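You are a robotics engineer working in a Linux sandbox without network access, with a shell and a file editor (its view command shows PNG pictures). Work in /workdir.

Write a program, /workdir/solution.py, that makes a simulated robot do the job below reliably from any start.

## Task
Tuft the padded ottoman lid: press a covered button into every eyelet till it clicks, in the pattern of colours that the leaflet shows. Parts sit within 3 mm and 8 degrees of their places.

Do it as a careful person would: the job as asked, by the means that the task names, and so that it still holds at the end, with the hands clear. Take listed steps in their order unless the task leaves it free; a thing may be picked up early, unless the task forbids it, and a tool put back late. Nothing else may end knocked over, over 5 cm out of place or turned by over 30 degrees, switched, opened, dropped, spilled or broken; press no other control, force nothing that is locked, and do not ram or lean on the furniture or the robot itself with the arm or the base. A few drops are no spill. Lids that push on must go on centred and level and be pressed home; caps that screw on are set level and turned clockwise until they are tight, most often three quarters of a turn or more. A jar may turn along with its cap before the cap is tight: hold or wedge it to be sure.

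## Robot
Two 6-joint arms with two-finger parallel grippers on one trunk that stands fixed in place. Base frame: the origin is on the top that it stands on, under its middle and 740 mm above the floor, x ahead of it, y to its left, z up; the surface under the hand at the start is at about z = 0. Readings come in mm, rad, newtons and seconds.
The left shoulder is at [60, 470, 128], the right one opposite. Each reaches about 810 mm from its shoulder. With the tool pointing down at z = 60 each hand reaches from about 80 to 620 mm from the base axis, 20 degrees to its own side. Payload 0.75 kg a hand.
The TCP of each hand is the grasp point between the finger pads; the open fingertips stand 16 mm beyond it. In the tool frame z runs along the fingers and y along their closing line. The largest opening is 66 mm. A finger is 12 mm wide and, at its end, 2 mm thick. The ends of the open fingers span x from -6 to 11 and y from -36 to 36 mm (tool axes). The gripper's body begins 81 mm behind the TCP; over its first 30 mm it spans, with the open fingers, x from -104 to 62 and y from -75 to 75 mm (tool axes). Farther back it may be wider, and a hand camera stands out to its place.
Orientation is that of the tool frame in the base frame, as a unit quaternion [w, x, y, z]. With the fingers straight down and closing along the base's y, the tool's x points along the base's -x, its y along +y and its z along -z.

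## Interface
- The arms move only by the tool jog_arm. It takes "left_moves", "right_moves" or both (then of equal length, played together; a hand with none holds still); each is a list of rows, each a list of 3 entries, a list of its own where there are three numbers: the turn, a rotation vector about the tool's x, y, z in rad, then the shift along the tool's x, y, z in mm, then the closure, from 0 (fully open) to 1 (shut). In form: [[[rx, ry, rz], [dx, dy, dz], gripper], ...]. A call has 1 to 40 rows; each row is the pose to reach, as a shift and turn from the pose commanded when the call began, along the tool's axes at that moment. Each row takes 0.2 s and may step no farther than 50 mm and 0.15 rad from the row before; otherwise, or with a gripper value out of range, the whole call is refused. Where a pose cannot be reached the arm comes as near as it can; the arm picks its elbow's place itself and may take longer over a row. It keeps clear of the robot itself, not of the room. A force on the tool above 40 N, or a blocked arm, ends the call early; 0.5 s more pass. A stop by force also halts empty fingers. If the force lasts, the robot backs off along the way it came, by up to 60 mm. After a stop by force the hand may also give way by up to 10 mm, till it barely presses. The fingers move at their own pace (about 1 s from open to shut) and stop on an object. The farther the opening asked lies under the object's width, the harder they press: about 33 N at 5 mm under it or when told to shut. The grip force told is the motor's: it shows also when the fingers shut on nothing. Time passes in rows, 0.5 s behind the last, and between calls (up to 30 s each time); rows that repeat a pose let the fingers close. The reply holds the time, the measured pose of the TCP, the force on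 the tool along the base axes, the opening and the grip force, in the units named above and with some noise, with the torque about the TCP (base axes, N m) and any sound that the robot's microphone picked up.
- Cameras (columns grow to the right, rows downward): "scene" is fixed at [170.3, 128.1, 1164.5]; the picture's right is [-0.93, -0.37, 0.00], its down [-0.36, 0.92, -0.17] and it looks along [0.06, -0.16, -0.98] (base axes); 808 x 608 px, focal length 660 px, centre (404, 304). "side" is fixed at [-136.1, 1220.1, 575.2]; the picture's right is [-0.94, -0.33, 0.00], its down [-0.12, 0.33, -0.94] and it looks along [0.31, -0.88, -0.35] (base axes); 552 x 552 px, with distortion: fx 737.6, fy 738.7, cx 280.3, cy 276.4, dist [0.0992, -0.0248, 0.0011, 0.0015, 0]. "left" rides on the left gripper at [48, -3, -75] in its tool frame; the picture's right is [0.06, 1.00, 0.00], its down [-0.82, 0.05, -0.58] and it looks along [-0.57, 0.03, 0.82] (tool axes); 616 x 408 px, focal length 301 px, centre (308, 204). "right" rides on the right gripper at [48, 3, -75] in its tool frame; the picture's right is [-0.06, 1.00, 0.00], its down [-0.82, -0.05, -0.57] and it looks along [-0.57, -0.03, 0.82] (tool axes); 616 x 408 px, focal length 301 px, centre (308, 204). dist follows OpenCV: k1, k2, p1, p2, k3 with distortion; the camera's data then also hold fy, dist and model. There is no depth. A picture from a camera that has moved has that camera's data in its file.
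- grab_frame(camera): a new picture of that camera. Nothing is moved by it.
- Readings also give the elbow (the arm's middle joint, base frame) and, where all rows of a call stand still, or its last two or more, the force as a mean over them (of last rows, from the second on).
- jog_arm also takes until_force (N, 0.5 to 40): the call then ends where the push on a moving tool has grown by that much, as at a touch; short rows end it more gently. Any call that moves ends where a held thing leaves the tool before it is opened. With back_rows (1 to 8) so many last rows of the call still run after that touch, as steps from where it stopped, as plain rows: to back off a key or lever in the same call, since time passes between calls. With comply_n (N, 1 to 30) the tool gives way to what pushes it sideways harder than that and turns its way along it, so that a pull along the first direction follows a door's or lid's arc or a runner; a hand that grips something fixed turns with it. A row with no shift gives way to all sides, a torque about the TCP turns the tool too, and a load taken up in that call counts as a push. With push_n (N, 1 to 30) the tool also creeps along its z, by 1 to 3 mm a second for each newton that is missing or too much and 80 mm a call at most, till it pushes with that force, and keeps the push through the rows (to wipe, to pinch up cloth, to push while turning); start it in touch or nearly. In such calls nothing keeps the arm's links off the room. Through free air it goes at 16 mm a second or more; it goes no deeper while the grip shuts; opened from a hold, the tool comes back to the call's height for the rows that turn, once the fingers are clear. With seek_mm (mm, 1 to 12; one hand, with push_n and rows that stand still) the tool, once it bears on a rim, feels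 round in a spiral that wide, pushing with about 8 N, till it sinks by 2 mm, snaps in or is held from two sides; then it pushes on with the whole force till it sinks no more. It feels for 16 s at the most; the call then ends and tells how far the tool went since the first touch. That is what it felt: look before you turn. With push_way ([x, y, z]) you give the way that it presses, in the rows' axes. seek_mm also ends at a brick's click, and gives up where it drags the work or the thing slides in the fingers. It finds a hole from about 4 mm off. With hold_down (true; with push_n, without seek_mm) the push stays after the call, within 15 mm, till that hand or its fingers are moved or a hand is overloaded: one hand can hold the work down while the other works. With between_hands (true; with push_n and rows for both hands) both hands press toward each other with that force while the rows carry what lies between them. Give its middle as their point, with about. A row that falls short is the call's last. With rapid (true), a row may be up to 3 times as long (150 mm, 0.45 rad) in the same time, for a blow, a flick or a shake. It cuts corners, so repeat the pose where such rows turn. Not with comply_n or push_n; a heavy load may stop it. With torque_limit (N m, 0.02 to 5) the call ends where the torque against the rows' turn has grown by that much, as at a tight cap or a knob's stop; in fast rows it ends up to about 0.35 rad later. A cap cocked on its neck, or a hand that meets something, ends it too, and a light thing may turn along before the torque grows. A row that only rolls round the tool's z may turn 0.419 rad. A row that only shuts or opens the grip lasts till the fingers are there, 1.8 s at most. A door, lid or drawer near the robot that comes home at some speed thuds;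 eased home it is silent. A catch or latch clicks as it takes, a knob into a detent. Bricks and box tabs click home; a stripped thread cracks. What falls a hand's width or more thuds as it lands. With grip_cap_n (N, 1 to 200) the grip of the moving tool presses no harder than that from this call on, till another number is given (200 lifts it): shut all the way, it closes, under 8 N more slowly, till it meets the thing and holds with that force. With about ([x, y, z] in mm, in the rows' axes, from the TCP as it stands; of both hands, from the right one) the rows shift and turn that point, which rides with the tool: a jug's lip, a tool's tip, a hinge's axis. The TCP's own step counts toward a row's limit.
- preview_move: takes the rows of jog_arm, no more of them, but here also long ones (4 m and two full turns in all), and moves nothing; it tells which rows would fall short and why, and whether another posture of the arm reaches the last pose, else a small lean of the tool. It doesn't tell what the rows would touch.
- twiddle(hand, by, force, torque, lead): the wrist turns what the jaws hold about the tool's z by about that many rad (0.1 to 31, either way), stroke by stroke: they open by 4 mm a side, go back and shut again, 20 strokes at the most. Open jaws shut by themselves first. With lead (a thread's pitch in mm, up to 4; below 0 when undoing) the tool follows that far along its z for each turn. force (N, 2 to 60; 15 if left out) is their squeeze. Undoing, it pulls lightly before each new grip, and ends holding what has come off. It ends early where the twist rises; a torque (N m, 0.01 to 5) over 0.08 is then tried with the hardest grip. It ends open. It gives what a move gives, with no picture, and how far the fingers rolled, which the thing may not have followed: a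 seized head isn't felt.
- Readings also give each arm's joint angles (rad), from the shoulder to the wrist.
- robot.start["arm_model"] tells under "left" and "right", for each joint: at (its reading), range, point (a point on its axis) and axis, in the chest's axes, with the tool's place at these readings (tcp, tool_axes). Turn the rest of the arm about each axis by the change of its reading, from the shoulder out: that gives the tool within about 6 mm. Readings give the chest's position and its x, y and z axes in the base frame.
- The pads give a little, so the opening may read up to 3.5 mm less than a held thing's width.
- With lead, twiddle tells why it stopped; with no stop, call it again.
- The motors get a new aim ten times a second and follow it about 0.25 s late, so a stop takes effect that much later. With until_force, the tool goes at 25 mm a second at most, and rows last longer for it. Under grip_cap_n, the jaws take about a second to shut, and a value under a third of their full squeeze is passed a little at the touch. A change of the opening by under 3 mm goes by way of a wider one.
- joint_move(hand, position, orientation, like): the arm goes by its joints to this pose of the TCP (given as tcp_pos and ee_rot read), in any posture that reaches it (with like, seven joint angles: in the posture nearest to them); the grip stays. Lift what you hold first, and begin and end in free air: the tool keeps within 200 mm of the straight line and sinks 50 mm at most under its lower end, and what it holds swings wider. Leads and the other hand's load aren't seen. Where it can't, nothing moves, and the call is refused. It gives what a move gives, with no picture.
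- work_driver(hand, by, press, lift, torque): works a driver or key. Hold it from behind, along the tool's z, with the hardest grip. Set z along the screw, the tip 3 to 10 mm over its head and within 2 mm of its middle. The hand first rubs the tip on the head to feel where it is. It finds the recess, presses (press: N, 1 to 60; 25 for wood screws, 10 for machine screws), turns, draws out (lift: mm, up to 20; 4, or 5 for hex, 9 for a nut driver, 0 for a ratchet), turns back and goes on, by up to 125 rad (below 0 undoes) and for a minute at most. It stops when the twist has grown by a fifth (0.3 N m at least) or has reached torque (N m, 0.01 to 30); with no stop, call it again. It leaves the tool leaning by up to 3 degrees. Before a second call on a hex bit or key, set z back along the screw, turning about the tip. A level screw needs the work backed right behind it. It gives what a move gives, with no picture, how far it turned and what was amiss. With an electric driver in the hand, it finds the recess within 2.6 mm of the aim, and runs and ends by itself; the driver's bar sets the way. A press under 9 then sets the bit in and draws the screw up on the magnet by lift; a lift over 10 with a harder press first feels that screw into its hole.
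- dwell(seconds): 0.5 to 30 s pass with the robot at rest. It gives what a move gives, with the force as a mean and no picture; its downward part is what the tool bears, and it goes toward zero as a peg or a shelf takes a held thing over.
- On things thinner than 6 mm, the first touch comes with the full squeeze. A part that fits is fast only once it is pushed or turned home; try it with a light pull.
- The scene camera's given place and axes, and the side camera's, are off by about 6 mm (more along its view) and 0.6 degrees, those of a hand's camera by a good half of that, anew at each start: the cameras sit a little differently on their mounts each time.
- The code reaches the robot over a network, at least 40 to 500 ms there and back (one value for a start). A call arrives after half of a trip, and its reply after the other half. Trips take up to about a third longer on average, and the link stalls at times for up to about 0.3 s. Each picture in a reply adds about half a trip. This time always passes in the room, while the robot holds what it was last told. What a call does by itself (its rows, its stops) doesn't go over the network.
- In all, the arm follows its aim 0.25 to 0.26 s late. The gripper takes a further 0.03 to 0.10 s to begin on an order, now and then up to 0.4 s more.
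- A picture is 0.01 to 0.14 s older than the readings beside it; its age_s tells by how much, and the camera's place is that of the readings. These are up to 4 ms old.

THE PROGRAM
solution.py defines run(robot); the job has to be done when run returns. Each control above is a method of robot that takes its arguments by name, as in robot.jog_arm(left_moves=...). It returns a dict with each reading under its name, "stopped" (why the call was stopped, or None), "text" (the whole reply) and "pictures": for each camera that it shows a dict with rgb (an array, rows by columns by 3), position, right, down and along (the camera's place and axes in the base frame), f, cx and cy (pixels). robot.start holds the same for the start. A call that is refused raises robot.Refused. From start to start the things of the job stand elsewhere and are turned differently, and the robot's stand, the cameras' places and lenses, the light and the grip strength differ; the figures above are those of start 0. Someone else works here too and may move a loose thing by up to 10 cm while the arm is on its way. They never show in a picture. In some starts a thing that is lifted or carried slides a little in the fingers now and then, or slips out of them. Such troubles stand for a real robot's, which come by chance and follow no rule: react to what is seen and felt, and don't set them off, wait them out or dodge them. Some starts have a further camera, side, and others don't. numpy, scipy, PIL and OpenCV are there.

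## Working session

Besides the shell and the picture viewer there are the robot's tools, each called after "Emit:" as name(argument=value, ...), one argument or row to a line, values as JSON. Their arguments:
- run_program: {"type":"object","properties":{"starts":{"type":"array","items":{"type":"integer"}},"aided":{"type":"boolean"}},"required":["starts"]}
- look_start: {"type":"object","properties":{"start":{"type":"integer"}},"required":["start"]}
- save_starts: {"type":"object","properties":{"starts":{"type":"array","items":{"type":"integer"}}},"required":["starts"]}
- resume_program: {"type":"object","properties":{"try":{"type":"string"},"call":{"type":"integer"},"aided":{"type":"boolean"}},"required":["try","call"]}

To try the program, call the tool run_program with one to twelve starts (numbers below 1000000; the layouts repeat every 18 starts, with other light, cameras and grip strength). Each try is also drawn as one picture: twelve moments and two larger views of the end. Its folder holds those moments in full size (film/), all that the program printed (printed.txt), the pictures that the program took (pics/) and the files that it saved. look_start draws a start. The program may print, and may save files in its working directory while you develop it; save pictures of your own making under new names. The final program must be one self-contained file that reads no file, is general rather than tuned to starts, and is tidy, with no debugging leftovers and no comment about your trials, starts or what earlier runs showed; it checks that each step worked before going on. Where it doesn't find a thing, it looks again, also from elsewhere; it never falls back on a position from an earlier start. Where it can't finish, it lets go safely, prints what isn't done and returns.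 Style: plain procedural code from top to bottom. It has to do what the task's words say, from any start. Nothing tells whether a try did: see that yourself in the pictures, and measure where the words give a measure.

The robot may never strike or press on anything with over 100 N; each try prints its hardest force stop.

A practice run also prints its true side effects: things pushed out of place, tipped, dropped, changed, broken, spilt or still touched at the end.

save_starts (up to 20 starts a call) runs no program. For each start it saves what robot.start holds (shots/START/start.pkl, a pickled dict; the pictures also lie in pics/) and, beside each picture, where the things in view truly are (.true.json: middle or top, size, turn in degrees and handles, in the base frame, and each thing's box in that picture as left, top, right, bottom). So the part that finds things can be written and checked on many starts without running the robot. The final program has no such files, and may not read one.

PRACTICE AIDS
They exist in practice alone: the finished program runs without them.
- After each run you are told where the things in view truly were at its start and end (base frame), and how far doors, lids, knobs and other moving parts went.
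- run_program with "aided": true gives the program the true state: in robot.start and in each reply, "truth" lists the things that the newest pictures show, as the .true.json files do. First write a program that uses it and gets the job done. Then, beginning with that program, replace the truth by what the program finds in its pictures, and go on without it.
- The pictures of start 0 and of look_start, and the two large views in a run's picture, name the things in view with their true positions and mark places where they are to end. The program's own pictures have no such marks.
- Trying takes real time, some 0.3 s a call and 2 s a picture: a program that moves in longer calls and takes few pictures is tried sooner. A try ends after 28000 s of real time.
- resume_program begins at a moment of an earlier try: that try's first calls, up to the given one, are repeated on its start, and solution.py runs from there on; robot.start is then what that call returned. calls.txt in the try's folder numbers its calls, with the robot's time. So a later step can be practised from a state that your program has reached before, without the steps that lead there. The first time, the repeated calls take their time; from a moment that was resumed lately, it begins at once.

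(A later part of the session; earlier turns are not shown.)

View /workdir/tmp/m0.png

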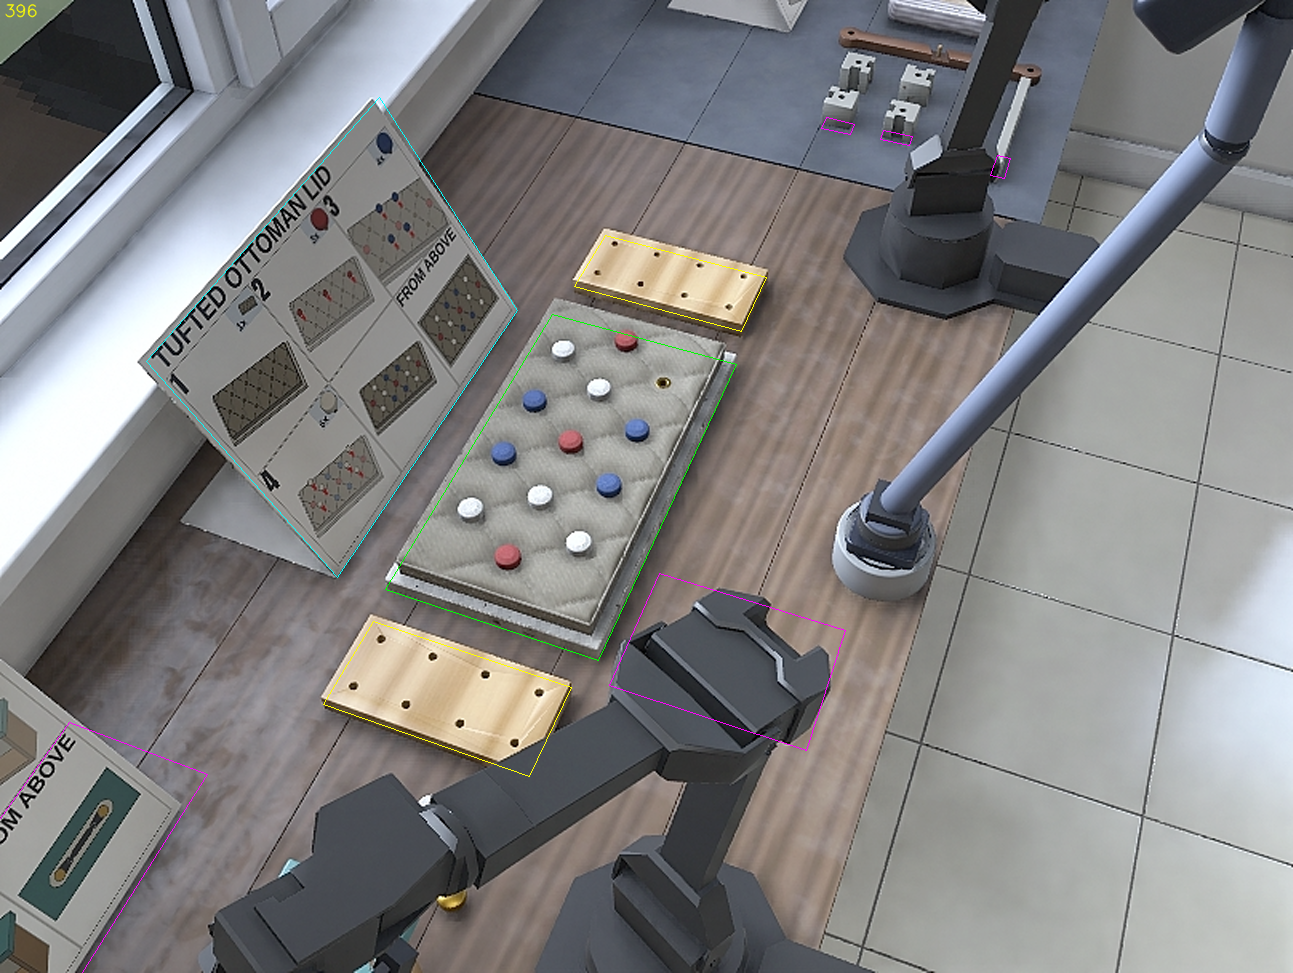

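```bash
cd /workdir && ls && wc -l dev/*.py && cat build.sh && cat dev/p1_base.py
```

```text
bak
build.sh
dev
pics
resume.py
runs
shots
solution.py
start0
tmp
    11 dev/c0.py
    38 dev/c1.py
    47 dev/calib.py
    13 dev/drop.py
    29 dev/e1.py
   138 dev/explib.py
    83 dev/harness.py
   546 dev/p1_base.py
   288 dev/p2_scene.py
   142 dev/p3_calib.py
    52 dev/p4_leaflet.py
   200 dev/p5_button.py
   143 dev/p6_plan.py
   358 dev/p7_job.py
    57 dev/pnp.py
    37 dev/tools.py
    22 dev/view.py
  2204 total
#!/bin/bash
cd /workdir
if [ "$1" = final ]; then cat dev/p[1-7]_*.py | grep -v '^ *debug(' > solution.py; else cat dev/p[1-7]_*.py dev/harness.py > solution.py; fi
python3 -m pyflakes solution.py 2>/dev/null; python3 -c "import ast;ast.parse(open('solution.py').read())"; wc -l solution.py
"""Tufts the ottoman lid: a covered button goes into every eyelet, as the leaflet shows.

Lengths are in mm and angles in rad. A button's pose is the middle of its head's rim and
its axis, which points from the head to the tip of the stem.
"""
import contextlib
import itertools
from types import SimpleNamespace

import cv2
import numpy as np
from scipy.ndimage import map_coordinates
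from scipy.optimize import least_squares, linear_sum_assignment
from scipy.spatial.transform import Rotation

DEG = np.pi / 180
UP = np.array([0.0, 0.0, 1.0])
CIRCLE = np.array([(np.cos(a), np.sin(a), 0.0) for a in np.arange(0, 360, 6) * DEG])
WAYS = CIRCLE[:, :2]

# The robot.
SHOULDER = np.array([60.0, 470.0, 128.0])
UPPER_ARM, FOREARM, WRIST_TO_TCP, ARM_KINK = 305.9, 300.0, 199.75, 0.1958
JOINT_MIN = np.array([-2.9, -1.7, 0.55, -2.0, 0.35, -2.95])
JOINT_MAX = np.array([2.9, 1.18, 2.98, 2.0, 2.14, 2.95])
BACK_OFF = np.array([0.006, 0.012, 0.012, 0.01, 0.012, 0.01])
FULL_GAP = 66.0
FINGER_CORNERS = np.array([(8.3, side * FULL_GAP / 2, 15.0) for side in (-1, 1)])
CAMERA_PLACE = {"left": [48.0, -3.0, -75.0], "right": [48.0, 3.0, -75.0]}
CAMERA_TURN = {"left": [-28.08, -26.45, 83.6], "right": [-26.85, -28.5, 90.22]}
# Upright cylinders (x, y, radius, top) round the trunk and the feet of the arms.
ROBOT_POSTS = [(0, 0, 58, 62), (-5, 0, 40, 2000)] + [
    (60, y, radius, top) for y in (-470, 470) for radius, top in ((105, 15), (72, 205))]
# The robot keeps points (x, y, z) of the hand, on both sides, some way (radius) from an upright
# line (top) in the arm's foot.
FOOT_GUARD = np.array([(x, side * y, z, radius, top) for side in (-1, 1)
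                       for x, y, z, radius, top in ((0, 31, -24, 146, 47), (-9, 23, -92, 213, -25))])
WALL_X = 688.0
# The scene camera may not show what stands far out at the sides, so the hands stay high there.
OUT_OF_SIGHT = [((430, y, 0), (520, 400, 200)) for y in (-790, 790)]

# The parts.
LID_SIZE, BOARD_SIZE, PADDING_SIZE = (234.0, 424.0, 50.0), (234.0, 424.0, 20.0), (212.0, 402.0, 50.0)
EYELET_Z, EYELET_RADIUS = 40.0, 9.0
EYELETS = np.array([(x, y, EYELET_Z) for x in (-60, 0, 60)
                    for y in ((-120, -40, 40, 120) if x else (-160, -80, 0, 80, 160))])
CLOTH = np.array([(x, y, LID_SIZE[2]) for x in (-60, 0, 60)
                  for y in ((-160, -80, 0, 80, 160) if x else (-120, -40, 40, 120))])
BLOCK_SIZE = (215.0, 100.0, 22.0)
LEAFLET_WIDTH, LEAFLET_DEPTH, LEAFLET_HEIGHT, LEAFLET_LEAN = 420.0, 193.0, 265.0, 28 * DEG
HEAD_RADIUS, STEM_RADIUS, UNDERSIDE, STEM_TIP = 13.0, 3.0, 5.7, 21.7
PROUD = 2.0  # how high a button stands over its eyelet before the click


# ---------------------------------------------------------------- geometry

def length(v):
    return np.linalg.norm(v, axis=-1)


def unit(v):
    return v / np.maximum(length(v), 1e-9)[..., None]


def angle(a, b):
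    return np.arccos(np.clip(np.sum(unit(a) * unit(b), -1), -1, 1))


def turn(vector):
    return Rotation.from_rotvec(vector).as_matrix()


def rot_y(a):
    c, s, o = np.cos(a), np.sin(a), np.zeros(np.shape(a))
    return np.stack([c, o, s, o, o + 1, o, -s, o, c], -1).reshape(o.shape + (3, 3))


def rot_z(a):
    c, s, o = np.cos(a), np.sin(a), np.zeros(np.shape(a))
    return np.stack([c, -s, o, s, c, o, o, o, o + 1], -1).reshape(o.shape + (3, 3))


def grid(*values):
    """Every combination of the values, as one flat array for each."""
    return [g.ravel() for g in np.meshgrid(*values, indexing="ij")]


def frame(axis):
    """Axes whose third is the given one and whose second is level."""
    level = unit(np.cross(UP, axis) + [0, 1e-6, 0])
    return np.stack([np.cross(level, axis), level, axis], -1)


def tilted(tilt, yaw):
    """The direction that lies by `tilt` from straight down toward the yaw."""
    return np.stack([np.sin(tilt) * np.cos(yaw), np.sin(tilt) * np.sin(yaw), -np.cos(tilt) + 0 * yaw], -1)


def tool_axes(heading, lean):
    """The tool pointing down, then leaning so that the fingers point toward the heading."""
    return rot_z(heading) @ rot_y(np.pi - lean)


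def placed(points, pose):
    """Points of a thing that stands on the table at pose (x, y, yaw)."""
    return points @ rot_z(pose[2]).T + [pose[0], pose[1], 0.0]


# ---------------------------------------------------------------- the arms' kinematics

def new_arm(name):
    sign = -1.0 if name == "left" else 1.0
    return SimpleNamespace(
        name=name, sign=sign, shoulder=SHOULDER * [1, -sign, 1], q=None, aim=None, parked=False,
        trim=np.zeros(6), gap=FULL_GAP, asked_gap=FULL_GAP, held=None, errors=np.zeros(21),
        tint=np.zeros(3), eye_axes=turn(np.array(CAMERA_TURN[name]) * DEG))


def forward(arm, q):
    """TCP, tool axes and elbow as the motors would tell them at joint angles q."""
    swing = rot_z(arm.sign * q[..., 0])
    elbow = arm.shoulder + UPPER_ARM * (swing @ rot_y(q[..., 1] + ARM_KINK))[..., 2]
    fore = swing @ rot_y(q[..., 1] + q[..., 2])
    axes = fore @ rot_z(arm.sign * q[..., 3]) @ rot_y(q[..., 4]) @ rot_z(arm.sign * q[..., 5])
    return elbow + FOREARM * fore[..., 2] + WRIST_TO_TCP * axes[..., 2], axes, elbow


def inverse(arm, tcp, axes):
    """Joint angles for a pose, elbow up; the arm lies straight where it is out of reach."""
    wrist = tcp - WRIST_TO_TCP * axes[..., 2] - arm.shoulder
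    swing = np.arctan2(wrist[..., 1], wrist[..., 0])
    bend = np.arccos(np.clip((length(wrist) ** 2 - UPPER_ARM ** 2 - FOREARM ** 2)
                             / (2 * UPPER_ARM * FOREARM), -1, 1))
    upper = (np.arctan2(length(wrist[..., :2]), wrist[..., 2])
             - np.arctan2(FOREARM * np.sin(bend), UPPER_ARM + FOREARM * np.cos(bend)))
    rest = np.swapaxes(rot_z(swing) @ rot_y(upper + bend), -1, -2) @ axes
    return np.stack([arm.sign * swing, upper - ARM_KINK, bend + ARM_KINK,
                     arm.sign * np.arctan2(rest[..., 1, 2], rest[..., 0, 2]),
                     np.arccos(np.clip(rest[..., 2, 2], -1, 1)),
                     arm.sign * np.arctan2(rest[..., 2, 1], -rest[..., 2, 0])], -1)


def weight_lever(q):
    """How the hand's height changes with each joint, which is the load of its weight."""
    pitch = q[..., 1] + q[..., 2]
    cp, sp, c3, s3, c4, s4 = (f(a) for a in (pitch, q[..., 3], q[..., 4])
                              for f in (np.cos, np.sin))
    elbow = -FOREARM * sp - 70 * (sp * c4 + cp * c3 * s4)
    shoulder = elbow - UPPER_ARM * np.sin(q[..., 1] + ARM_KINK)
    return np.stack([0 * cp, shoulder, elbow, 70 * sp * s3 * s4,
                     -70 * (cp * s4 + sp * c3 * c4), 0 * cp], -1) / 400


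def joint_errors(errors, q):
    """The errors of an arm are 6 joint offsets, 6 sags, foot shift, camera turn and shift."""
    return errors[:6] + errors[6:12] * weight_lever(q)


def true_pose(arm, q, errors=None):
    """TCP, tool axes and elbow where they truly are when the motors tell q."""
    errors = arm.errors if errors is None else errors
    tcp, axes, elbow = forward(arm, q + joint_errors(errors, q))
    return tcp + errors[12:15], axes, elbow + errors[12:15]


def joints_for(arm, tcp, axes):
    """What the motors must tell for the tool truly to be at a pose."""
    q = inverse(arm, tcp - arm.errors[12:15], axes)
    return q - joint_errors(arm.errors, q - joint_errors(arm.errors, q))


def strain(q):
    """A cost that rises near the joints' limits and is infinite beyond them."""
    spare = np.minimum(q - JOINT_MIN, JOINT_MAX - q)
    cost = np.sum(np.clip(1 - spare / 0.3, 0, 1) ** 2, -1) + 0.3 * q[..., 3] ** 2
    return np.where(spare.min(-1) < 0, np.inf, cost + 0.05 * q[..., 5] ** 2)


def bearing(arm, point):
    return np.arctan2(point[1] - arm.shoulder[1], point[0] - arm.shoulder[0])


# ---------------------------------------------------------------- keeping clear

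def hand_spheres(gap):
    """The gripper as spheres (x, y, z, radius) in the tool frame, margins included."""
    spheres = []
    for z in (16, 9, 2, -6, -16, -28, -40, -55, -70):
        back = np.interp(z, (-70, -40, 6, 16), (-20, -24, -8, -6))
        front = np.interp(z, (-70, -40, 6, 16), (20, 30, 11, 6))
        thick = np.interp(z, (-70, -50, -30, -5, 16), (29, 29, 24, 12, 2))
        margin = np.interp(z, (-40, 16), (5, 0))
        outline = ((back, 0), (front, 0), (back, thick), (front, thick), (0, thick))
        spheres += [(x, side * (gap / 2 + y), z, margin) for side in (-1, 1) for x, y in outline]
    spheres += [(x * (1.6 if abs(y) < 30 else 1), y, z, 7)
                for x in (-22, 22) for y in range(-78, 79, 26) for z in (-72, -102)]
    spheres += [(53, 0, -83, 19), (-65, 0, -100, 25)]
    spheres += [(x, y, z, 7) for x, z in ((-100, -95), (-108, -138)) for y in (-22, 0, 22)]
    return np.array(spheres + [(0, 0, z, 42) for z in (-120, -160, -200)], float)


def wedge(pose, planes):
    """A convex solid from its planes (normal, a point on it), standing at the pose."""
    normals = np.array([normal for normal, _ in planes], float) @ rot_z(pose[2]).T
    return normals, np.sum(normals * placed(np.array([p for _, p in planes], float), pose), 1)


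def box(pose, size):
    sides = np.array([(1, 0, 0), (-1, 0, 0), (0, 1, 0), (0, -1, 0), (0, 0, 1)])
    return wedge(pose, [(n, n * size * [0.5, 0.5, 1]) for n in sides])


def obstacles(job, but=None):
    """The solids and upright cylinders that stand on the table, without the button `but`."""
    solids = [wedge((WALL_X, 0, 0), [((-1, 0, 0), (0, 0, 0))])]
    solids += [box(pose, size) for pose, size in OUT_OF_SIGHT]
    if job.lid is None:
        return solids, ROBOT_POSTS
    half = LEAFLET_WIDTH / 2
    solids += [box(job.lid, BOARD_SIZE), box(job.lid, PADDING_SIZE)]
    solids += [box(pose, BLOCK_SIZE) for pose in job.blocks]
    solids += [box(pose, size) for pose, size in job.clutter]
    solids.append(wedge(job.leaflet, [
        ((-np.cos(LEAFLET_LEAN), 0, np.sin(LEAFLET_LEAN)), (-4, 0, 0)),
        ((0, 1, 0), (0, half + 3, 0)), ((0, -1, 0), (0, -half - 3, 0)),
        ((1, 0, 0), (LEAFLET_DEPTH, 0, 0)), (UP, (0, 0, LEAFLET_HEIGHT + 5))]))
    posts = ROBOT_POSTS + [(*b.centre[:2], HEAD_RADIUS + 2, b.centre[2] + 10)
                           for b in job.loose if b is not but]
    posts += [(*p[:2], HEAD_RADIUS, EYELET_Z + 14) for p in placed(EYELETS, job.lid)[job.seated]]
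    return solids, posts


def room_at(points, things):
    """How far points are from the nearest obstacle; the table itself is not counted."""
    solids, posts = things
    x, y, z = np.moveaxis(points, -1, 0)
    room = np.full(x.shape, np.inf)
    for normals, offsets in solids:
        outside = np.tensordot(normals, points, (1, -1)).T - offsets
        room = np.minimum(room, outside.T.max(0))
    for px, py, radius, top in posts:
        room = np.minimum(room, np.maximum(np.hypot(x - px, y - py) - radius, z - top))
    return room


def arm_spheres(arm, q, gap, load=None):
    """Middles and radii of the spheres that cover hand, forearm and load."""
    spheres = hand_spheres(gap)
    if load is not None:
        spheres = np.vstack([spheres, (*load.centre, HEAD_RADIUS + 1),
                             (*(load.centre + STEM_TIP * load.axis), STEM_RADIUS)])
    tcp, axes, elbow = true_pose(arm, q)
    wrist = tcp - WRIST_TO_TCP * axes[..., 2]
    forearm = np.stack([wrist + part * (elbow - wrist) for part in (0.2, 0.4, 0.6, 0.8)], -2)
    hand = tcp[..., None, :] + spheres[:, :3] @ np.swapaxes(axes, -1, -2)
    return np.concatenate([hand, forearm], -2), np.r_[spheres[:, 3], [45] * 4]


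def room_at_foot(arm, q):
    tcp, axes, _ = forward(arm, q)
    points = tcp[..., None, :] + FOOT_GUARD[:, :3] @ np.swapaxes(axes, -1, -2)
    over = np.maximum(points[..., 2] - FOOT_GUARD[:, 4], 0)
    return (np.hypot(length(points[..., :2] - arm.shoulder[:2]), over) - FOOT_GUARD[:, 3]).min(-1)


def clearance(arm, q, things, gap, load=None):
    """For each posture, the least room that hand, forearm and load have round them."""
    points, radii = arm_spheres(arm, q, gap, load)
    room = (np.minimum(room_at(points, things), points[..., 2]) - radii).min(-1)
    return np.minimum(room, room_at_foot(arm, q))


def pose_cost(arm, q, things, gap, least, ample, load=None):
    """Strain and tightness of postures; infinite with less room than `least`."""
    cost = strain(q)
    fit = np.isfinite(cost)
    if fit.any():
        room = clearance(arm, q[fit], things, gap, load)
        tight = np.clip((ample - room) / (ample - least), 0, 1)
        cost[fit] += np.where(room < least, np.inf, 3 * tight ** 2)
    return cost


# ---------------------------------------------------------------- moving

def read_pose(reply, arm):
    w, x, y, z = reply[arm.name + "_ee_rot"]
    return np.array(reply[arm.name + "_tcp_pos"], float), Rotation.from_quat([x, y, z, w]).as_matrix()


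def take_readings(job, reply):
    for arm in job.arms:
        arm.q = inverse(arm, *read_pose(reply, arm))
        arm.gap = reply[arm.name + "_finger_gap"]
    job.clicked |= "snap" in reply["text"]


def rows_for(arm, path):
    """jog_arm's rows for a path of joint angles, from the pose last commanded."""
    tcp, axes, _ = forward(arm, np.array(path))
    turns = Rotation.from_matrix(arm.aim[1].T @ axes).as_rotvec()
    shifts = (tcp - arm.aim[0]) @ arm.aim[1]
    closure = float(np.clip(1 - arm.asked_gap / FULL_GAP, 0, 1))
    return [[t.tolist(), s.tolist(), closure] for t, s in zip(turns, shifts)]


def guess_aim(arm):
    """After a stop the pose last commanded is not known, so it is judged from the readings."""
    arm.trim = np.zeros(6)
    arm.aim = forward(arm, command(arm, arm.q, 0.0))[:2]


def play(job, arm, path, **guard):
    """Sends a path of joint angles in as few calls as can be; tells whether it ran to its end."""
    while True:
        rows = rows_for(arm, path[:40])
        rows = list(itertools.takewhile(lambda row: length(row[0]) < 2.0, rows))
        reply = job.robot.jog_arm(**{arm.name + "_moves": rows}, **guard)
        take_readings(job, reply)
        arm.aim, path = forward(arm, path[len(rows) - 1])[:2], path[len(rows):]
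        arm.parked = False
        if reply["stopped"] or "out of reach" in reply["text"]:
            guess_aim(arm)
            return False
        if not path:
            return True


def leg(arm, start, end, pace):
    """Joint angles from after `start` up to `end`, the TCP going `pace` mm a row at most."""
    tcp, axes, _ = forward(arm, np.linspace(start, end, 9))
    turns = Rotation.from_matrix(np.swapaxes(axes[:-1], 1, 2) @ axes[1:]).magnitude()
    rows = max(8 * length(np.diff(tcp, axis=0)).max() / pace, 8 * turns.max() / 0.115,
               np.abs(end - start).max() / 0.13, 1)
    return list(np.linspace(start, end, int(np.ceil(rows)) + 1)[1:])


def command(arm, q, way):
    """What to command for the soft joints to come to rest at q when they go this way."""
    lever = weight_lever(q)
    friction = np.array([0.002, 0.012 * abs(lever[1]), 0.006, 0.003, 0.004, 0.003])
    sag = [0, 0.0145, 0.012, 0, 0.005, 0] * lever
    return q + sag + friction * np.clip(way / 0.004, -1, 1) + arm.trim


def move(job, arm, stops, pace=44.0, sense=None, **guard):
    """Takes the arm through the postures `stops`, first taking up the slack of each leg."""
    path = [inverse(arm, *arm.aim)]
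    for last, q in zip([arm.q] + stops, stops):
        way = q - last if sense is None else sense
        path += leg(arm, path[-1], command(arm, last, way), 40.0)
        path += leg(arm, path[-1], command(arm, q, way), pace)
    return play(job, arm, path[1:], **guard)


def line_up(job, arm, start, goal, within):
    """Stops at `start` so that going on will miss `goal` by no more than so many mm.

    Friction holds a joint short of its command, so each one backs off and comes up in the
    sense in which it is to go on. Gives these senses, or None if the arm was stopped.
    """
    sense = np.where(goal >= start, 1.0, -1.0)
    for _ in range(2):
        back = command(arm, start - sense * BACK_OFF, -sense)
        path = leg(arm, inverse(arm, *arm.aim), back, 10.0)
        if not play(job, arm, path + list(np.linspace(back, command(arm, start, sense), 4))):
            return None
        arm.trim = np.clip(arm.trim + start - arm.q, -0.025, 0.025)
        stuck = np.where((goal - arm.q) * sense < 0, arm.q, goal)
        debug(start=start, goal=goal, q=arm.q, sense=sense, trim=arm.trim, arm=arm.name)
        if length(forward(arm, stuck)[0] - forward(arm, goal)[0]) < within:
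            break
    return sense


def shifted(arm, q, shift):
    tcp, axes, _ = true_pose(arm, q)
    return joints_for(arm, tcp + shift, axes)


def descend(job, arm, q, pace, force, sense=None):
    """Goes down to a posture until something pushes back; gives the height that is left."""
    for _ in range(2):
        top = true_pose(arm, arm.q)[0][2]
        arrived = move(job, arm, [q], pace, sense, until_force=force)
        height = true_pose(arm, arm.q)[0][2]
        if arrived or top - height > 3:
            break
    return height - true_pose(arm, q)[0][2]


def rise(job, arm, height, way=UP):
    return move(job, arm, [shifted(arm, arm.q, height * way)], 12.0)


def set_gap(job, arm, gap):
    arm.asked_gap = gap
    return play(job, arm, [inverse(arm, *arm.aim)])


def ways_out(arm, q):
    """The posture itself, and postures above it and drawn back toward the shoulder."""
    tcp, axes, _ = true_pose(arm, q)
    up, back = grid((0, 45, 100, 190), (0, 70, 160))
    inward = unit((arm.shoulder - tcp) * [1, 1, 0])
    out = joints_for(arm, tcp + np.outer(up, UP) + np.outer(back, inward), axes[None].repeat(12, 0))
    return [q] + list(out[1:][np.isfinite(strain(out[1:]))])


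def hubs(arm, roll):
    """Postures high over the open table, for a way round something."""
    swing = arm.sign * np.array([-30, 0, 25, 50, 70]) * DEG
    tcp = arm.shoulder + np.c_[320 * np.cos(swing), 320 * np.sin(swing), np.full(5, 170)]
    return list(inverse(arm, tcp, tool_axes(swing, 0.0)) + [0, 0, 0, 0, 0, roll])


def route(job, arm, goal):
    """The shortest list of postures that takes the arm to the goal clear of everything."""
    things, gap = obstacles(job), max(arm.gap, arm.asked_gap)
    ends = np.array([arm.q, goal])
    end_room = clearance(arm, ends, things, gap, arm.held)
    outs, ins = ways_out(arm, arm.q), ways_out(arm, goal)
    options = [[arm.q, a, b, goal] for a in outs for b in ins]
    options += [[arm.q, a, hub, b, goal]
                for hub in hubs(arm, ends[:, 5].mean()) for a in outs[::2] for b in ins[::2]]
    options.sort(key=lambda stops: length(np.diff(true_pose(arm, np.array(stops))[0], axis=0)).sum())
    best, best_spare = None, -np.inf
    for stops in options:
        path = np.array([q for a, b in zip(stops, stops[1:]) for q in leg(arm, a, b, 22)])
        along = np.cumsum(length(np.diff(true_pose(arm, np.vstack([arm.q, path]))[0], axis=0)))
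        wanted = np.minimum(end_room[0] + 0.2 * along, end_room[1] + 0.2 * (along[-1] - along))
        spare = (clearance(arm, path, things, gap, arm.held) - np.minimum(wanted - 5, 30)).min()
        if spare > best_spare:
            best, best_spare = stops, spare
        if spare >= 0:
            break
    return [b for a, b in zip(best, best[1:]) if a is not b] if best_spare > -12 else None


def follow_route(job, arm, goal):
    for _ in range(2):
        stops, arm.trim = route(job, arm, goal), np.zeros(6)
        if stops is None or not move(job, arm, stops):
            return False
        if length(forward(arm, arm.q)[0] - forward(arm, goal)[0]) < 12:
            arm.trim = np.clip(0.8 * (goal - arm.q), -0.012, 0.012)
            return True
        guess_aim(arm)
    return False


def park(job, arm):
    """Takes the arm out to its own side, high up, where it hides nothing.

    The last bit goes by the joints, after which the pose last commanded is known exactly.
    """
    tcp = arm.shoulder + [110, -arm.sign * 225, 205]
    axes = tool_axes(bearing(arm, tcp), 0.0)
    if not arm.parked and any(follow_route(job, arm, inverse(arm, tcp, axes)) for _ in range(2)):
        x, y, z, w = Rotation.from_matrix(axes).as_quat().tolist()
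        take_readings(job, job.robot.joint_move(hand=arm.name, position=tcp.tolist(),
                                                orientation=[w, x, y, z]))
        arm.aim, arm.parked = (tcp, axes), True
    return arm.parked


def travel(job, arm, goal, gap=None):
    """Takes the arm to a posture, with the other arm out of the way; tells whether it got there."""
    arm.asked_gap = arm.asked_gap if gap is None else gap
    return all(park(job, other) for other in job.arms if other is not arm) and follow_route(job, arm, goal)


# ---------------------------------------------------------------- cameras

def mount(arm, errors):
    """The hand camera's place and axes in the tool frame."""
    return CAMERA_PLACE[arm.name] + errors[18:21], turn(errors[15:18]) @ arm.eye_axes


def hand_camera(arm, view, errors=None):
    """The view with the place and axes that the camera truly had."""
    errors = arm.errors if errors is None else errors
    tcp, axes, _ = true_pose(arm, view.q, errors)
    eye, eye_axes = mount(arm, errors)
    return SimpleNamespace(**{**vars(view), "place": tcp + axes @ eye, "axes": axes @ eye_axes})


def take_picture(job, name):
    reply = job.robot.grab_frame(camera=name)
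    job.clicked |= "snap" in reply["text"]
    picture = reply["pictures"][name]
    left, _, right = np.linalg.svd(np.array([picture[k] for k in ("right", "down", "along")]).T)
    return SimpleNamespace(rgb=np.asarray(picture["rgb"], np.float32), f=picture["f"],
                           middle=np.array([picture["cx"], picture["cy"]]),
                           place=np.array(picture["position"], float), axes=left @ right)


def hand_picture(job, arm):
    view = take_picture(job, arm.name)
    view.q, view.tint = arm.q, arm.tint
    return hand_camera(arm, view)


def project(view, points):
    local = (points - view.place) @ view.axes
    return local[..., :2] / np.maximum(local[..., 2:], 1.0) * view.f + view.middle


def rays(view, pixels):
    flat = (pixels - view.middle) / view.f
    return unit(np.concatenate([flat, np.ones_like(flat[..., :1])], -1) @ view.axes.T)


def at_height(view, pixels, z):
    ray = rays(view, pixels)
    return view.place + ray * (z - view.place[2]) / np.minimum(ray[..., 2:], -1e-3)


def resected(view, points, pixels, shifts, turns):
    """The view, moved by about `shifts` mm and `turns` rad to show the points at these pixels."""
    def moved(x):
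        return SimpleNamespace(f=view.f, middle=view.middle, place=view.place + x[:3] * shifts,
                               axes=turn(x[3:] * turns) @ view.axes)

    return moved(least_squares(lambda x: np.r_[(project(moved(x), points) - pixels).ravel() / 0.3, x],
                               np.zeros(6), loss="soft_l1").x)


def viewpoints(job, arm, target, distance, above=20 * DEG):
    """Postures that show the target from a distance, that far above the picture's middle."""
    heading, lean = grid(np.arange(-165, 166, 15) * DEG, np.arange(-30, 56, 5) * DEG)
    axes = tool_axes(heading + bearing(arm, target), lean)
    eye, eye_axes = mount(arm, arm.errors)
    sight = eye_axes @ [0, -np.sin(above), np.cos(above)]
    q = joints_for(arm, target - axes @ (eye + distance * sight), axes)
    cost = pose_cost(arm, q, obstacles(job), FULL_GAP, 22, 45)
    return SimpleNamespace(q=q, cost=cost, heading=heading, lean=lean, sight=axes @ sight)


def view_from(job, arm, options, dislike):
    """Goes to the best of the viewpoints and takes a picture; None if there is none."""
    cost = options.cost + dislike
    best = np.argmin(cost)
    if not np.isfinite(cost[best]) or not travel(job, arm, options.q[best], FULL_GAP):
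        return None
    return hand_picture(job, arm)
```

```bash
cd /workdir && cat dev/p7_job.py
```

```text
# ---------------------------------------------------------------- handling a button

def in_world(arm, hold):
    tcp, axes, _ = true_pose(arm, arm.q)
    return tcp + axes @ hold.centre, axes @ hold.axis


def still_held(arm):
    """Whether something keeps the shut fingers apart; if not, the button is written off."""
    if arm.gap < 1.5:
        arm.held = None
    return arm.held is not None


def ground_under(job, point):
    """The height of the table, block or lid below a point."""
    tops = [(job.lid, PADDING_SIZE, EYELET_Z + 2)] + [(p, BLOCK_SIZE, BLOCK_SIZE[2]) for p in job.blocks]
    return max(top * (room_at(point * [1, 1, 0], ([box(pose, size)], [])) < -2) for pose, size, top in tops)


def inspect(job, arm, button):
    """Looks at a button from above to learn its pose; tells whether it is there."""
    tries = times_near(job.empty_places + job.hard_places, button)
    aslant = tilted(25 * DEG, bearing(arm, button.centre) + 0.9 * tries)
    for distance, sight in ((175, -UP), (200, aslant))[::-1 if tries % 2 else 1]:
        options = viewpoints(job, arm, button.centre, distance)
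        view = view_from(job, arm, options, angle(options.sight, sight) / (8 * DEG)
                         + np.abs(options.heading) / (60 * DEG))
        found = view and fit_button(view, button.colour, lying_poses(job.scene[0], button.centre), 14, 6.0)
        lying = found and angle(found.axis, -UP) > 30 * DEG
        if found and not (lying and found.stemless) and not is_seated(job, found):
            button.centre, button.axis = found.centre, found.axis
            height = ground_under(job, found.centre) + resting_height(found.axis)
            if lying and found.centre[2] < height + 5:
                button.centre = at_height(view, project(view, found.centre), height)
            return True
    return False


def pick(job, button, grasp):
    """Takes the button and lifts it; tells whether it is in the hand."""
    arm, q, grip = grasp.arm, grasp.q, grasp.grip
    closing = true_pose(arm, q)[1][:, 1]
    way = unit(UP - closing * closing[2])
    if not travel(job, arm, shifted(arm, q, APPROACH * way), 46.0):
        return False
    view = hand_picture(job, arm)
    found = fit_button(view, button.colour, [(button.centre, button.axis, 0)], 9, 3.0)
    if found is None:
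        return False
    height = np.clip(found.centre[2], button.centre[2] - 4, button.centre[2] + 4)
    q = shifted(arm, q, at_height(view, project(view, found.centre), height) - button.centre)
    arm.asked_gap = grip.gap
    sense = line_up(job, arm, shifted(arm, q, 20 * way), q, 1.0)
    if sense is not None and descend(job, arm, q, 4.0, 12, sense) < 3.5:
        set_gap(job, arm, 0.0)
        if abs(arm.gap - grip.width) < 5:
            arm.held = SimpleNamespace(colour=button.colour, in_view=grip.width == RIM, **vars(grasp.hold))
            if grip.width == EDGE:  # the pads square the head up
                arm.held.axis = unit(arm.held.axis * [0, 1, 0])
            job.loose = [b for b in job.loose if b is not button]
        else:
            set_gap(job, arm, grip.gap)
    rise(job, arm, APPROACH, way)
    if still_held(arm) and arm.held.in_view:
        measure_hold(arm, hand_picture(job, arm))
    return still_held(arm)


def measure_hold(arm, view):
    """Updates the hold from a picture of the hand; tells whether the button was found in it."""
    tcp, axes, _ = true_pose(arm, view.q)
    centre = tcp + axes @ arm.held.centre
    swung = [(centre, axes @ rot_y(change) @ arm.held.axis, 0.5 * min(abs(change), 0.6))
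             for change in np.arange(-60, 61, 5) * DEG]
    cocked = [(centre, axis, 0) for tilt in np.arange(0, 181, 15) * DEG for axis in all_round(tilt)]
    found = (fit_button(view, arm.held.colour, swung, 8, 1.5)
             or fit_button(view, arm.held.colour, cocked, 10, 3.0))
    if found:
        arm.held.centre, arm.held.axis = (found.centre - tcp) @ axes, found.axis @ axes
    return found is not None


def upright_at(arm, tip):
    """The posture nearest to the present one that stands the held button with its tip there."""
    axes = true_pose(arm, arm.q)[1]
    axes = Rotation.align_vectors(-UP, axes @ arm.held.axis)[0].as_matrix() @ axes
    return joints_for(arm, tip + STEM_TIP * UP - axes @ arm.held.centre, axes)


def find_mouth(job, view, eyelet):
    """Where the hand's picture shows a free eyelet, judged by all the rings in it; or None."""
    which, pixels, _ = match_rings(view, find_rings(view), job.lid, 24)
    debug(which=which, pixels=pixels, eyelet=eyelet)
    if eyelet not in which:
        return None
    eyelets = placed(EYELETS, job.lid)
    true = resected(view, eyelets[which], pixels, (5, 5, 2), 0.005)
    return view.place + rays(view, pixels[which == eyelet][0]) * length(eyelets[eyelet] - true.place)


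def lookout(arm, q, mouth, margin):
    """A posture above `q` from which the camera sees the eyelet clear of the held button."""
    tcp, axes, _ = true_pose(arm, shifted(arm, q, HOVER * UP))
    eye = tcp + axes @ mount(arm, arm.errors)[0]
    ahead = unit((mouth - eye) * [1, 1, 0])
    points = surface(tcp + axes @ arm.held.centre, axes @ arm.held.axis, np.vstack([HEAD, STEM]))
    shadow = eye + (points - eye) * (mouth - eye)[2] / (points - eye)[:, 2:]
    hidden = EYELET_RADIUS + margin - ((shadow - mouth) @ ahead).min()
    return shifted(arm, q, HOVER * UP + max(hidden, 0) * ahead)


def hover(job, arm, goal):
    """Carries the button to above the best eyelet; gives (eyelet, its mouth) or None."""
    dislike = np.outer(goal.extra, np.ones(len(ROLLS)))
    for attempt in range(5):
        options = [over_eyelet(job, arm, arm.held, k) for k in goal.eyelets]
        costs = dislike + [cost + 0.3 * length(q - arm.q) for q, cost in options]
        k, roll = np.unravel_index(costs.argmin(), costs.shape)
        if not np.isfinite(costs[k, roll]):
            return None
        eyelet, q = goal.eyelets[k], options[k][0][roll]
        margin = 9 + 6 * (attempt % 2)
        arrived = travel(job, arm, lookout(arm, q, placed(EYELETS[eyelet], job.lid), margin))
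        if not still_held(arm):
            return None
        view = hand_picture(job, arm)
        if arrived and measure_hold(arm, view):
            if angle(in_world(arm, arm.held)[1], -UP) > 10 * DEG:
                continue
            mouth = find_mouth(job, view, eyelet)
            if mouth is not None:
                return eyelet, mouth
        dislike[k] += 3.0 * (ROLLS[:, 0] @ ROLLS[roll, 0] > 0.9)
        if attempt == 2:
            look_round(job)
    return None


def insert(job, arm, goal):
    """Sets the held button's stem into an eyelet and lets go; gives (eyelet, mouth) or None.

    A touch drives the soft hand away from its camera, so the stem is aimed a little short.
    """
    for short in (0.3, 1.8, -1.0, 3.0):
        target = hover(job, arm, goal)
        if target is None:
            return None
        tcp, axes, _ = true_pose(arm, arm.q)
        ahead = unit((target[1] - tcp - axes @ CAMERA_PLACE[arm.name]) * [1, 1, 0])
        q = upright_at(arm, target[1] - short * ahead)
        sense = line_up(job, arm, shifted(arm, q, 6 * UP), q, 0.5)
        if sense is None:
            return None
        left = descend(job, arm, shifted(arm, q, -INSERTED * UP), 2.5, 12, sense)
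        if 3.5 < left < 6.5:
            left = descend(job, arm, shifted(arm, q, -(INSERTED + 6) * UP), 2.5, 12, sense) - 6
        if still_held(arm) and left < 3.5:
            let_go(job, arm, 28.0)
            return target
        rise(job, arm, HOVER + INSERTED - left)
        if not still_held(arm):
            return None
    return None


def let_go(job, arm, height):
    set_gap(job, arm, 40.0)
    arm.held = None
    rise(job, arm, height)


def press(job, arm, mouth, colour):
    """Presses the button that stands in an eyelet with the shut fingers; tells whether it clicked."""
    centre = mouth + (UNDERSIDE + PROUD) * UP
    found = fit_button(hand_picture(job, arm), colour, [(centre, -UP, 0)], 7, 3.0)
    if found is None or length((found.centre - mouth)[:2]) > 7:
        return job.clicked
    set_gap(job, arm, 0.0)
    axes = true_pose(arm, arm.q)[1]
    lowest = np.array([2 - 6 * np.clip(axes[2, 0] / 0.1, -1, 1), 0.0, 15.5])
    q = joints_for(arm, centre - HEAD[-1, 0] * UP - axes @ lowest, axes)
    sense = line_up(job, arm, shifted(arm, q, 9 * UP), q, 2.0)
    for depth, force in ((9, 16), (15, 20), (21, 20)):
        if not job.clicked and sense is not None:
            descend(job, arm, shifted(arm, q, -depth * UP), 2.5, force, sense)
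    rise(job, arm, APPROACH)
    return job.clicked


def press_again(job, button, eyelet):
    """Goes to a button that already stands in its eyelet and presses it."""
    options = [(arm, *over_eyelet(job, arm, slanted_hold(20 * DEG), eyelet)) for arm in job.arms]
    arm, q, cost = min(options, key=lambda option: option[2].min())
    if not np.isfinite(cost.min()) or not travel(job, arm, shifted(arm, q[cost.argmin()], 20 * UP), 40.0):
        return False
    return press(job, arm, placed(EYELETS[eyelet], job.lid), button.colour)


def put_down(job, arm):
    """Lowers the held button until it touches, lets go and lifts the hand clear."""
    if still_held(arm):
        if arm.held.in_view:
            measure_hold(arm, hand_picture(job, arm))
        centre, axis = in_world(arm, arm.held)
        descend(job, arm, shifted(arm, arm.q, (resting_height(axis) - centre[2] - 5) * UP), 3.0, 12)
    let_go(job, arm, APPROACH)


def lay_down(job, arm, goal, came_from):
    """Lays the held button on the table, the better to be taken again."""
    for q in (plan_lay_down(job, arm, goal), came_from):
        if q is not None and still_held(arm) and travel(job, arm, shifted(arm, q, 30 * UP)):
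            break
    put_down(job, arm)


def work_on(job, button):
    """One turn with a button: it is pressed into an eyelet, or laid down for a better grasp."""
    job.clicked, goal = False, plan_goal(job, button)
    grasp = plan_grasp(job, button, goal, job.arms, GRIPS[:2])
    arm = grasp.arm if grasp else min(job.arms, key=lambda a: length(button.centre - a.shoulder))
    if not inspect(job, arm, button):
        job.empty_places.append(button.centre)
        return
    job.hard_places.append(button.centre)
    for eyelet in goal.eyelets:
        if length((button.centre - placed(EYELETS[eyelet], job.lid))[:2]) < 7 and button.axis[2] < -0.95:
            job.loose = [b for b in job.loose if b is not button]
            job.seated[eyelet] = press_again(job, button, eyelet)
            return
    grasp = next(filter(None, (plan_grasp(job, button, goal, job.arms, GRIPS, least)
                               for least in (1.0, -3.0, -8.0))), None)
    debug(button=vars(button).copy(), grasp=grasp, goal=goal)
    if grasp is None:
        return
    job.tried_grasps.append((grasp.arm.name, button.centre, grasp.q))
    if not pick(job, button, grasp):
        return
    target = insert(job, grasp.arm, goal) if grasp.direct else None
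    if target:
        job.seated[target[0]] = press(job, grasp.arm, target[1], button.colour)
    elif grasp.arm.held:
        lay_down(job, grasp.arm, goal, grasp.q)


# ---------------------------------------------------------------- the job

# Places on an arm's own side of the table that its camera looks at for a missing button.
SEARCH_PLACES = [(360, 110), (170, 90), (170, 300), (360, 340), (540, 290), (270, 520), (470, 500)]


def look_round(job):
    """Parks both hands and surveys the table, more than once if need be."""
    for _ in range(3):
        parked = [park(job, arm) for arm in job.arms]
        view = survey(job)
        if view and all(parked):
            break
    return view


def next_button(job, colour):
    """The button of this colour with the fewest setbacks and neighbours, or None."""
    def rank(button):
        crowding = sum(length(button.centre - other.centre) < 45 for other in job.loose)
        return times_near(job.hard_places, button) // 2, crowding, -button.score

    return min((b for b in job.loose if b.colour == colour), key=rank, default=None)


def search(job, colour):
    """Looks over the table with the hands for a button that the scene camera misses."""
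    for arm, (x, y) in itertools.product(job.arms, SEARCH_PLACES):
        place = np.array([x, -arm.sign * y, MAP_Z])
        options = viewpoints(job, arm, place, 290, 12 * DEG)
        view = view_from(job, arm, options, angle(options.sight, -UP) / (10 * DEG))
        if view is None:
            continue
        logs, covered = top_map(view)
        near = covered & (length(map_points(MAP_Z) - place) < 170)
        for button in likeliest(job, find_buttons(job, view, logs - view.tint, near)):
            if button.colour == colour and button.score > 0.35:
                job.loose.append(button)
                return button
    return None


def tuft(job, colour):
    """Fills the free eyelets of one colour, as far as a fair number of turns allows."""
    for _ in range(3 * len(free_eyelets(job, colour)) + 3):
        if not free_eyelets(job, colour) or look_round(job) is None:
            return
        button = next_button(job, colour) or search(job, colour)
        if button is None:
            return
        work_on(job, button)


def eyelets_amiss(job, view):
    """The eyelets where no click was heard or the scene picture shows no head of the right colour."""
    logs = np.log(blur(view.rgb, 1.2) + 4)
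    verdicts = []
    for x, y in itertools.product(range(-16, 17, 4), repeat=2):  # the lid may have slid a little
        eyelets = placed(EYELETS, job.lid)[:, None] + [x, y, 10]
        heads, cloth = (np.median(colours_at(logs, project(view, eyelets + radius * CIRCLE)), 1)
                        for radius in (8.5, 24.0))
        seen = [colour_of(colour) if colour[1] > 0.18 or length(colour - colour[1]) > 0.3 else None
                for colour in heads - cloth]
        verdicts.append([k for k in range(len(EYELETS)) if seen[k] != job.pattern[k] or not job.seated[k]])
    return min(verdicts, key=len)


def do_job(job):
    """Gives what is not done, or None."""
    view = look_round(job)
    if view is None:
        return "the lid and its leaflet were not found"
    if not calibrate(job):
        return "the hands' cameras did not find the eyelets"
    true_scene_camera(job, view)
    look_round(job)
    job.pattern = read_pattern(job)
    if job.pattern is None:
        return "the leaflet could not be read"
    debug(job=job)

    # The leaflet goes colour by colour, from the fewest buttons to the most.
    for colour in 2 * sorted(sorted(set(job.pattern)), key=job.pattern.count):
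        tuft(job, colour)

    view = look_round(job)
    if view is None:
        return "the lid could not be checked"
    amiss = [f"{job.pattern[k]} at eyelet {k + 1}" for k in eyelets_amiss(job, view)]
    return "no button is pressed home for " + ", ".join(amiss) if amiss else None


def run(robot):
    job = SimpleNamespace(
        robot=robot, arms=[new_arm("left"), new_arm("right")], scene=None, lid=None, pattern=None,
        blocks=[], loose=[], seated=np.zeros(len(EYELETS), bool), clicked=False,
        empty_places=[], hard_places=[], tried_grasps=[])
    take_readings(job, robot.start)
    for arm in job.arms:
        guess_aim(arm)
    try:
        trouble = do_job(job)
    except robot.Refused as refusal:
        trouble = f"a move was refused ({refusal}) with {np.sum(~job.seated)} eyelets still empty"
        for arm in job.arms:
            with contextlib.suppress(robot.Refused):
                if arm.held:
                    put_down(job, arm)
                park(job, arm)
    print(f"Not done: {trouble}." if trouble else "Done: every button has clicked into its eyelet.")
```

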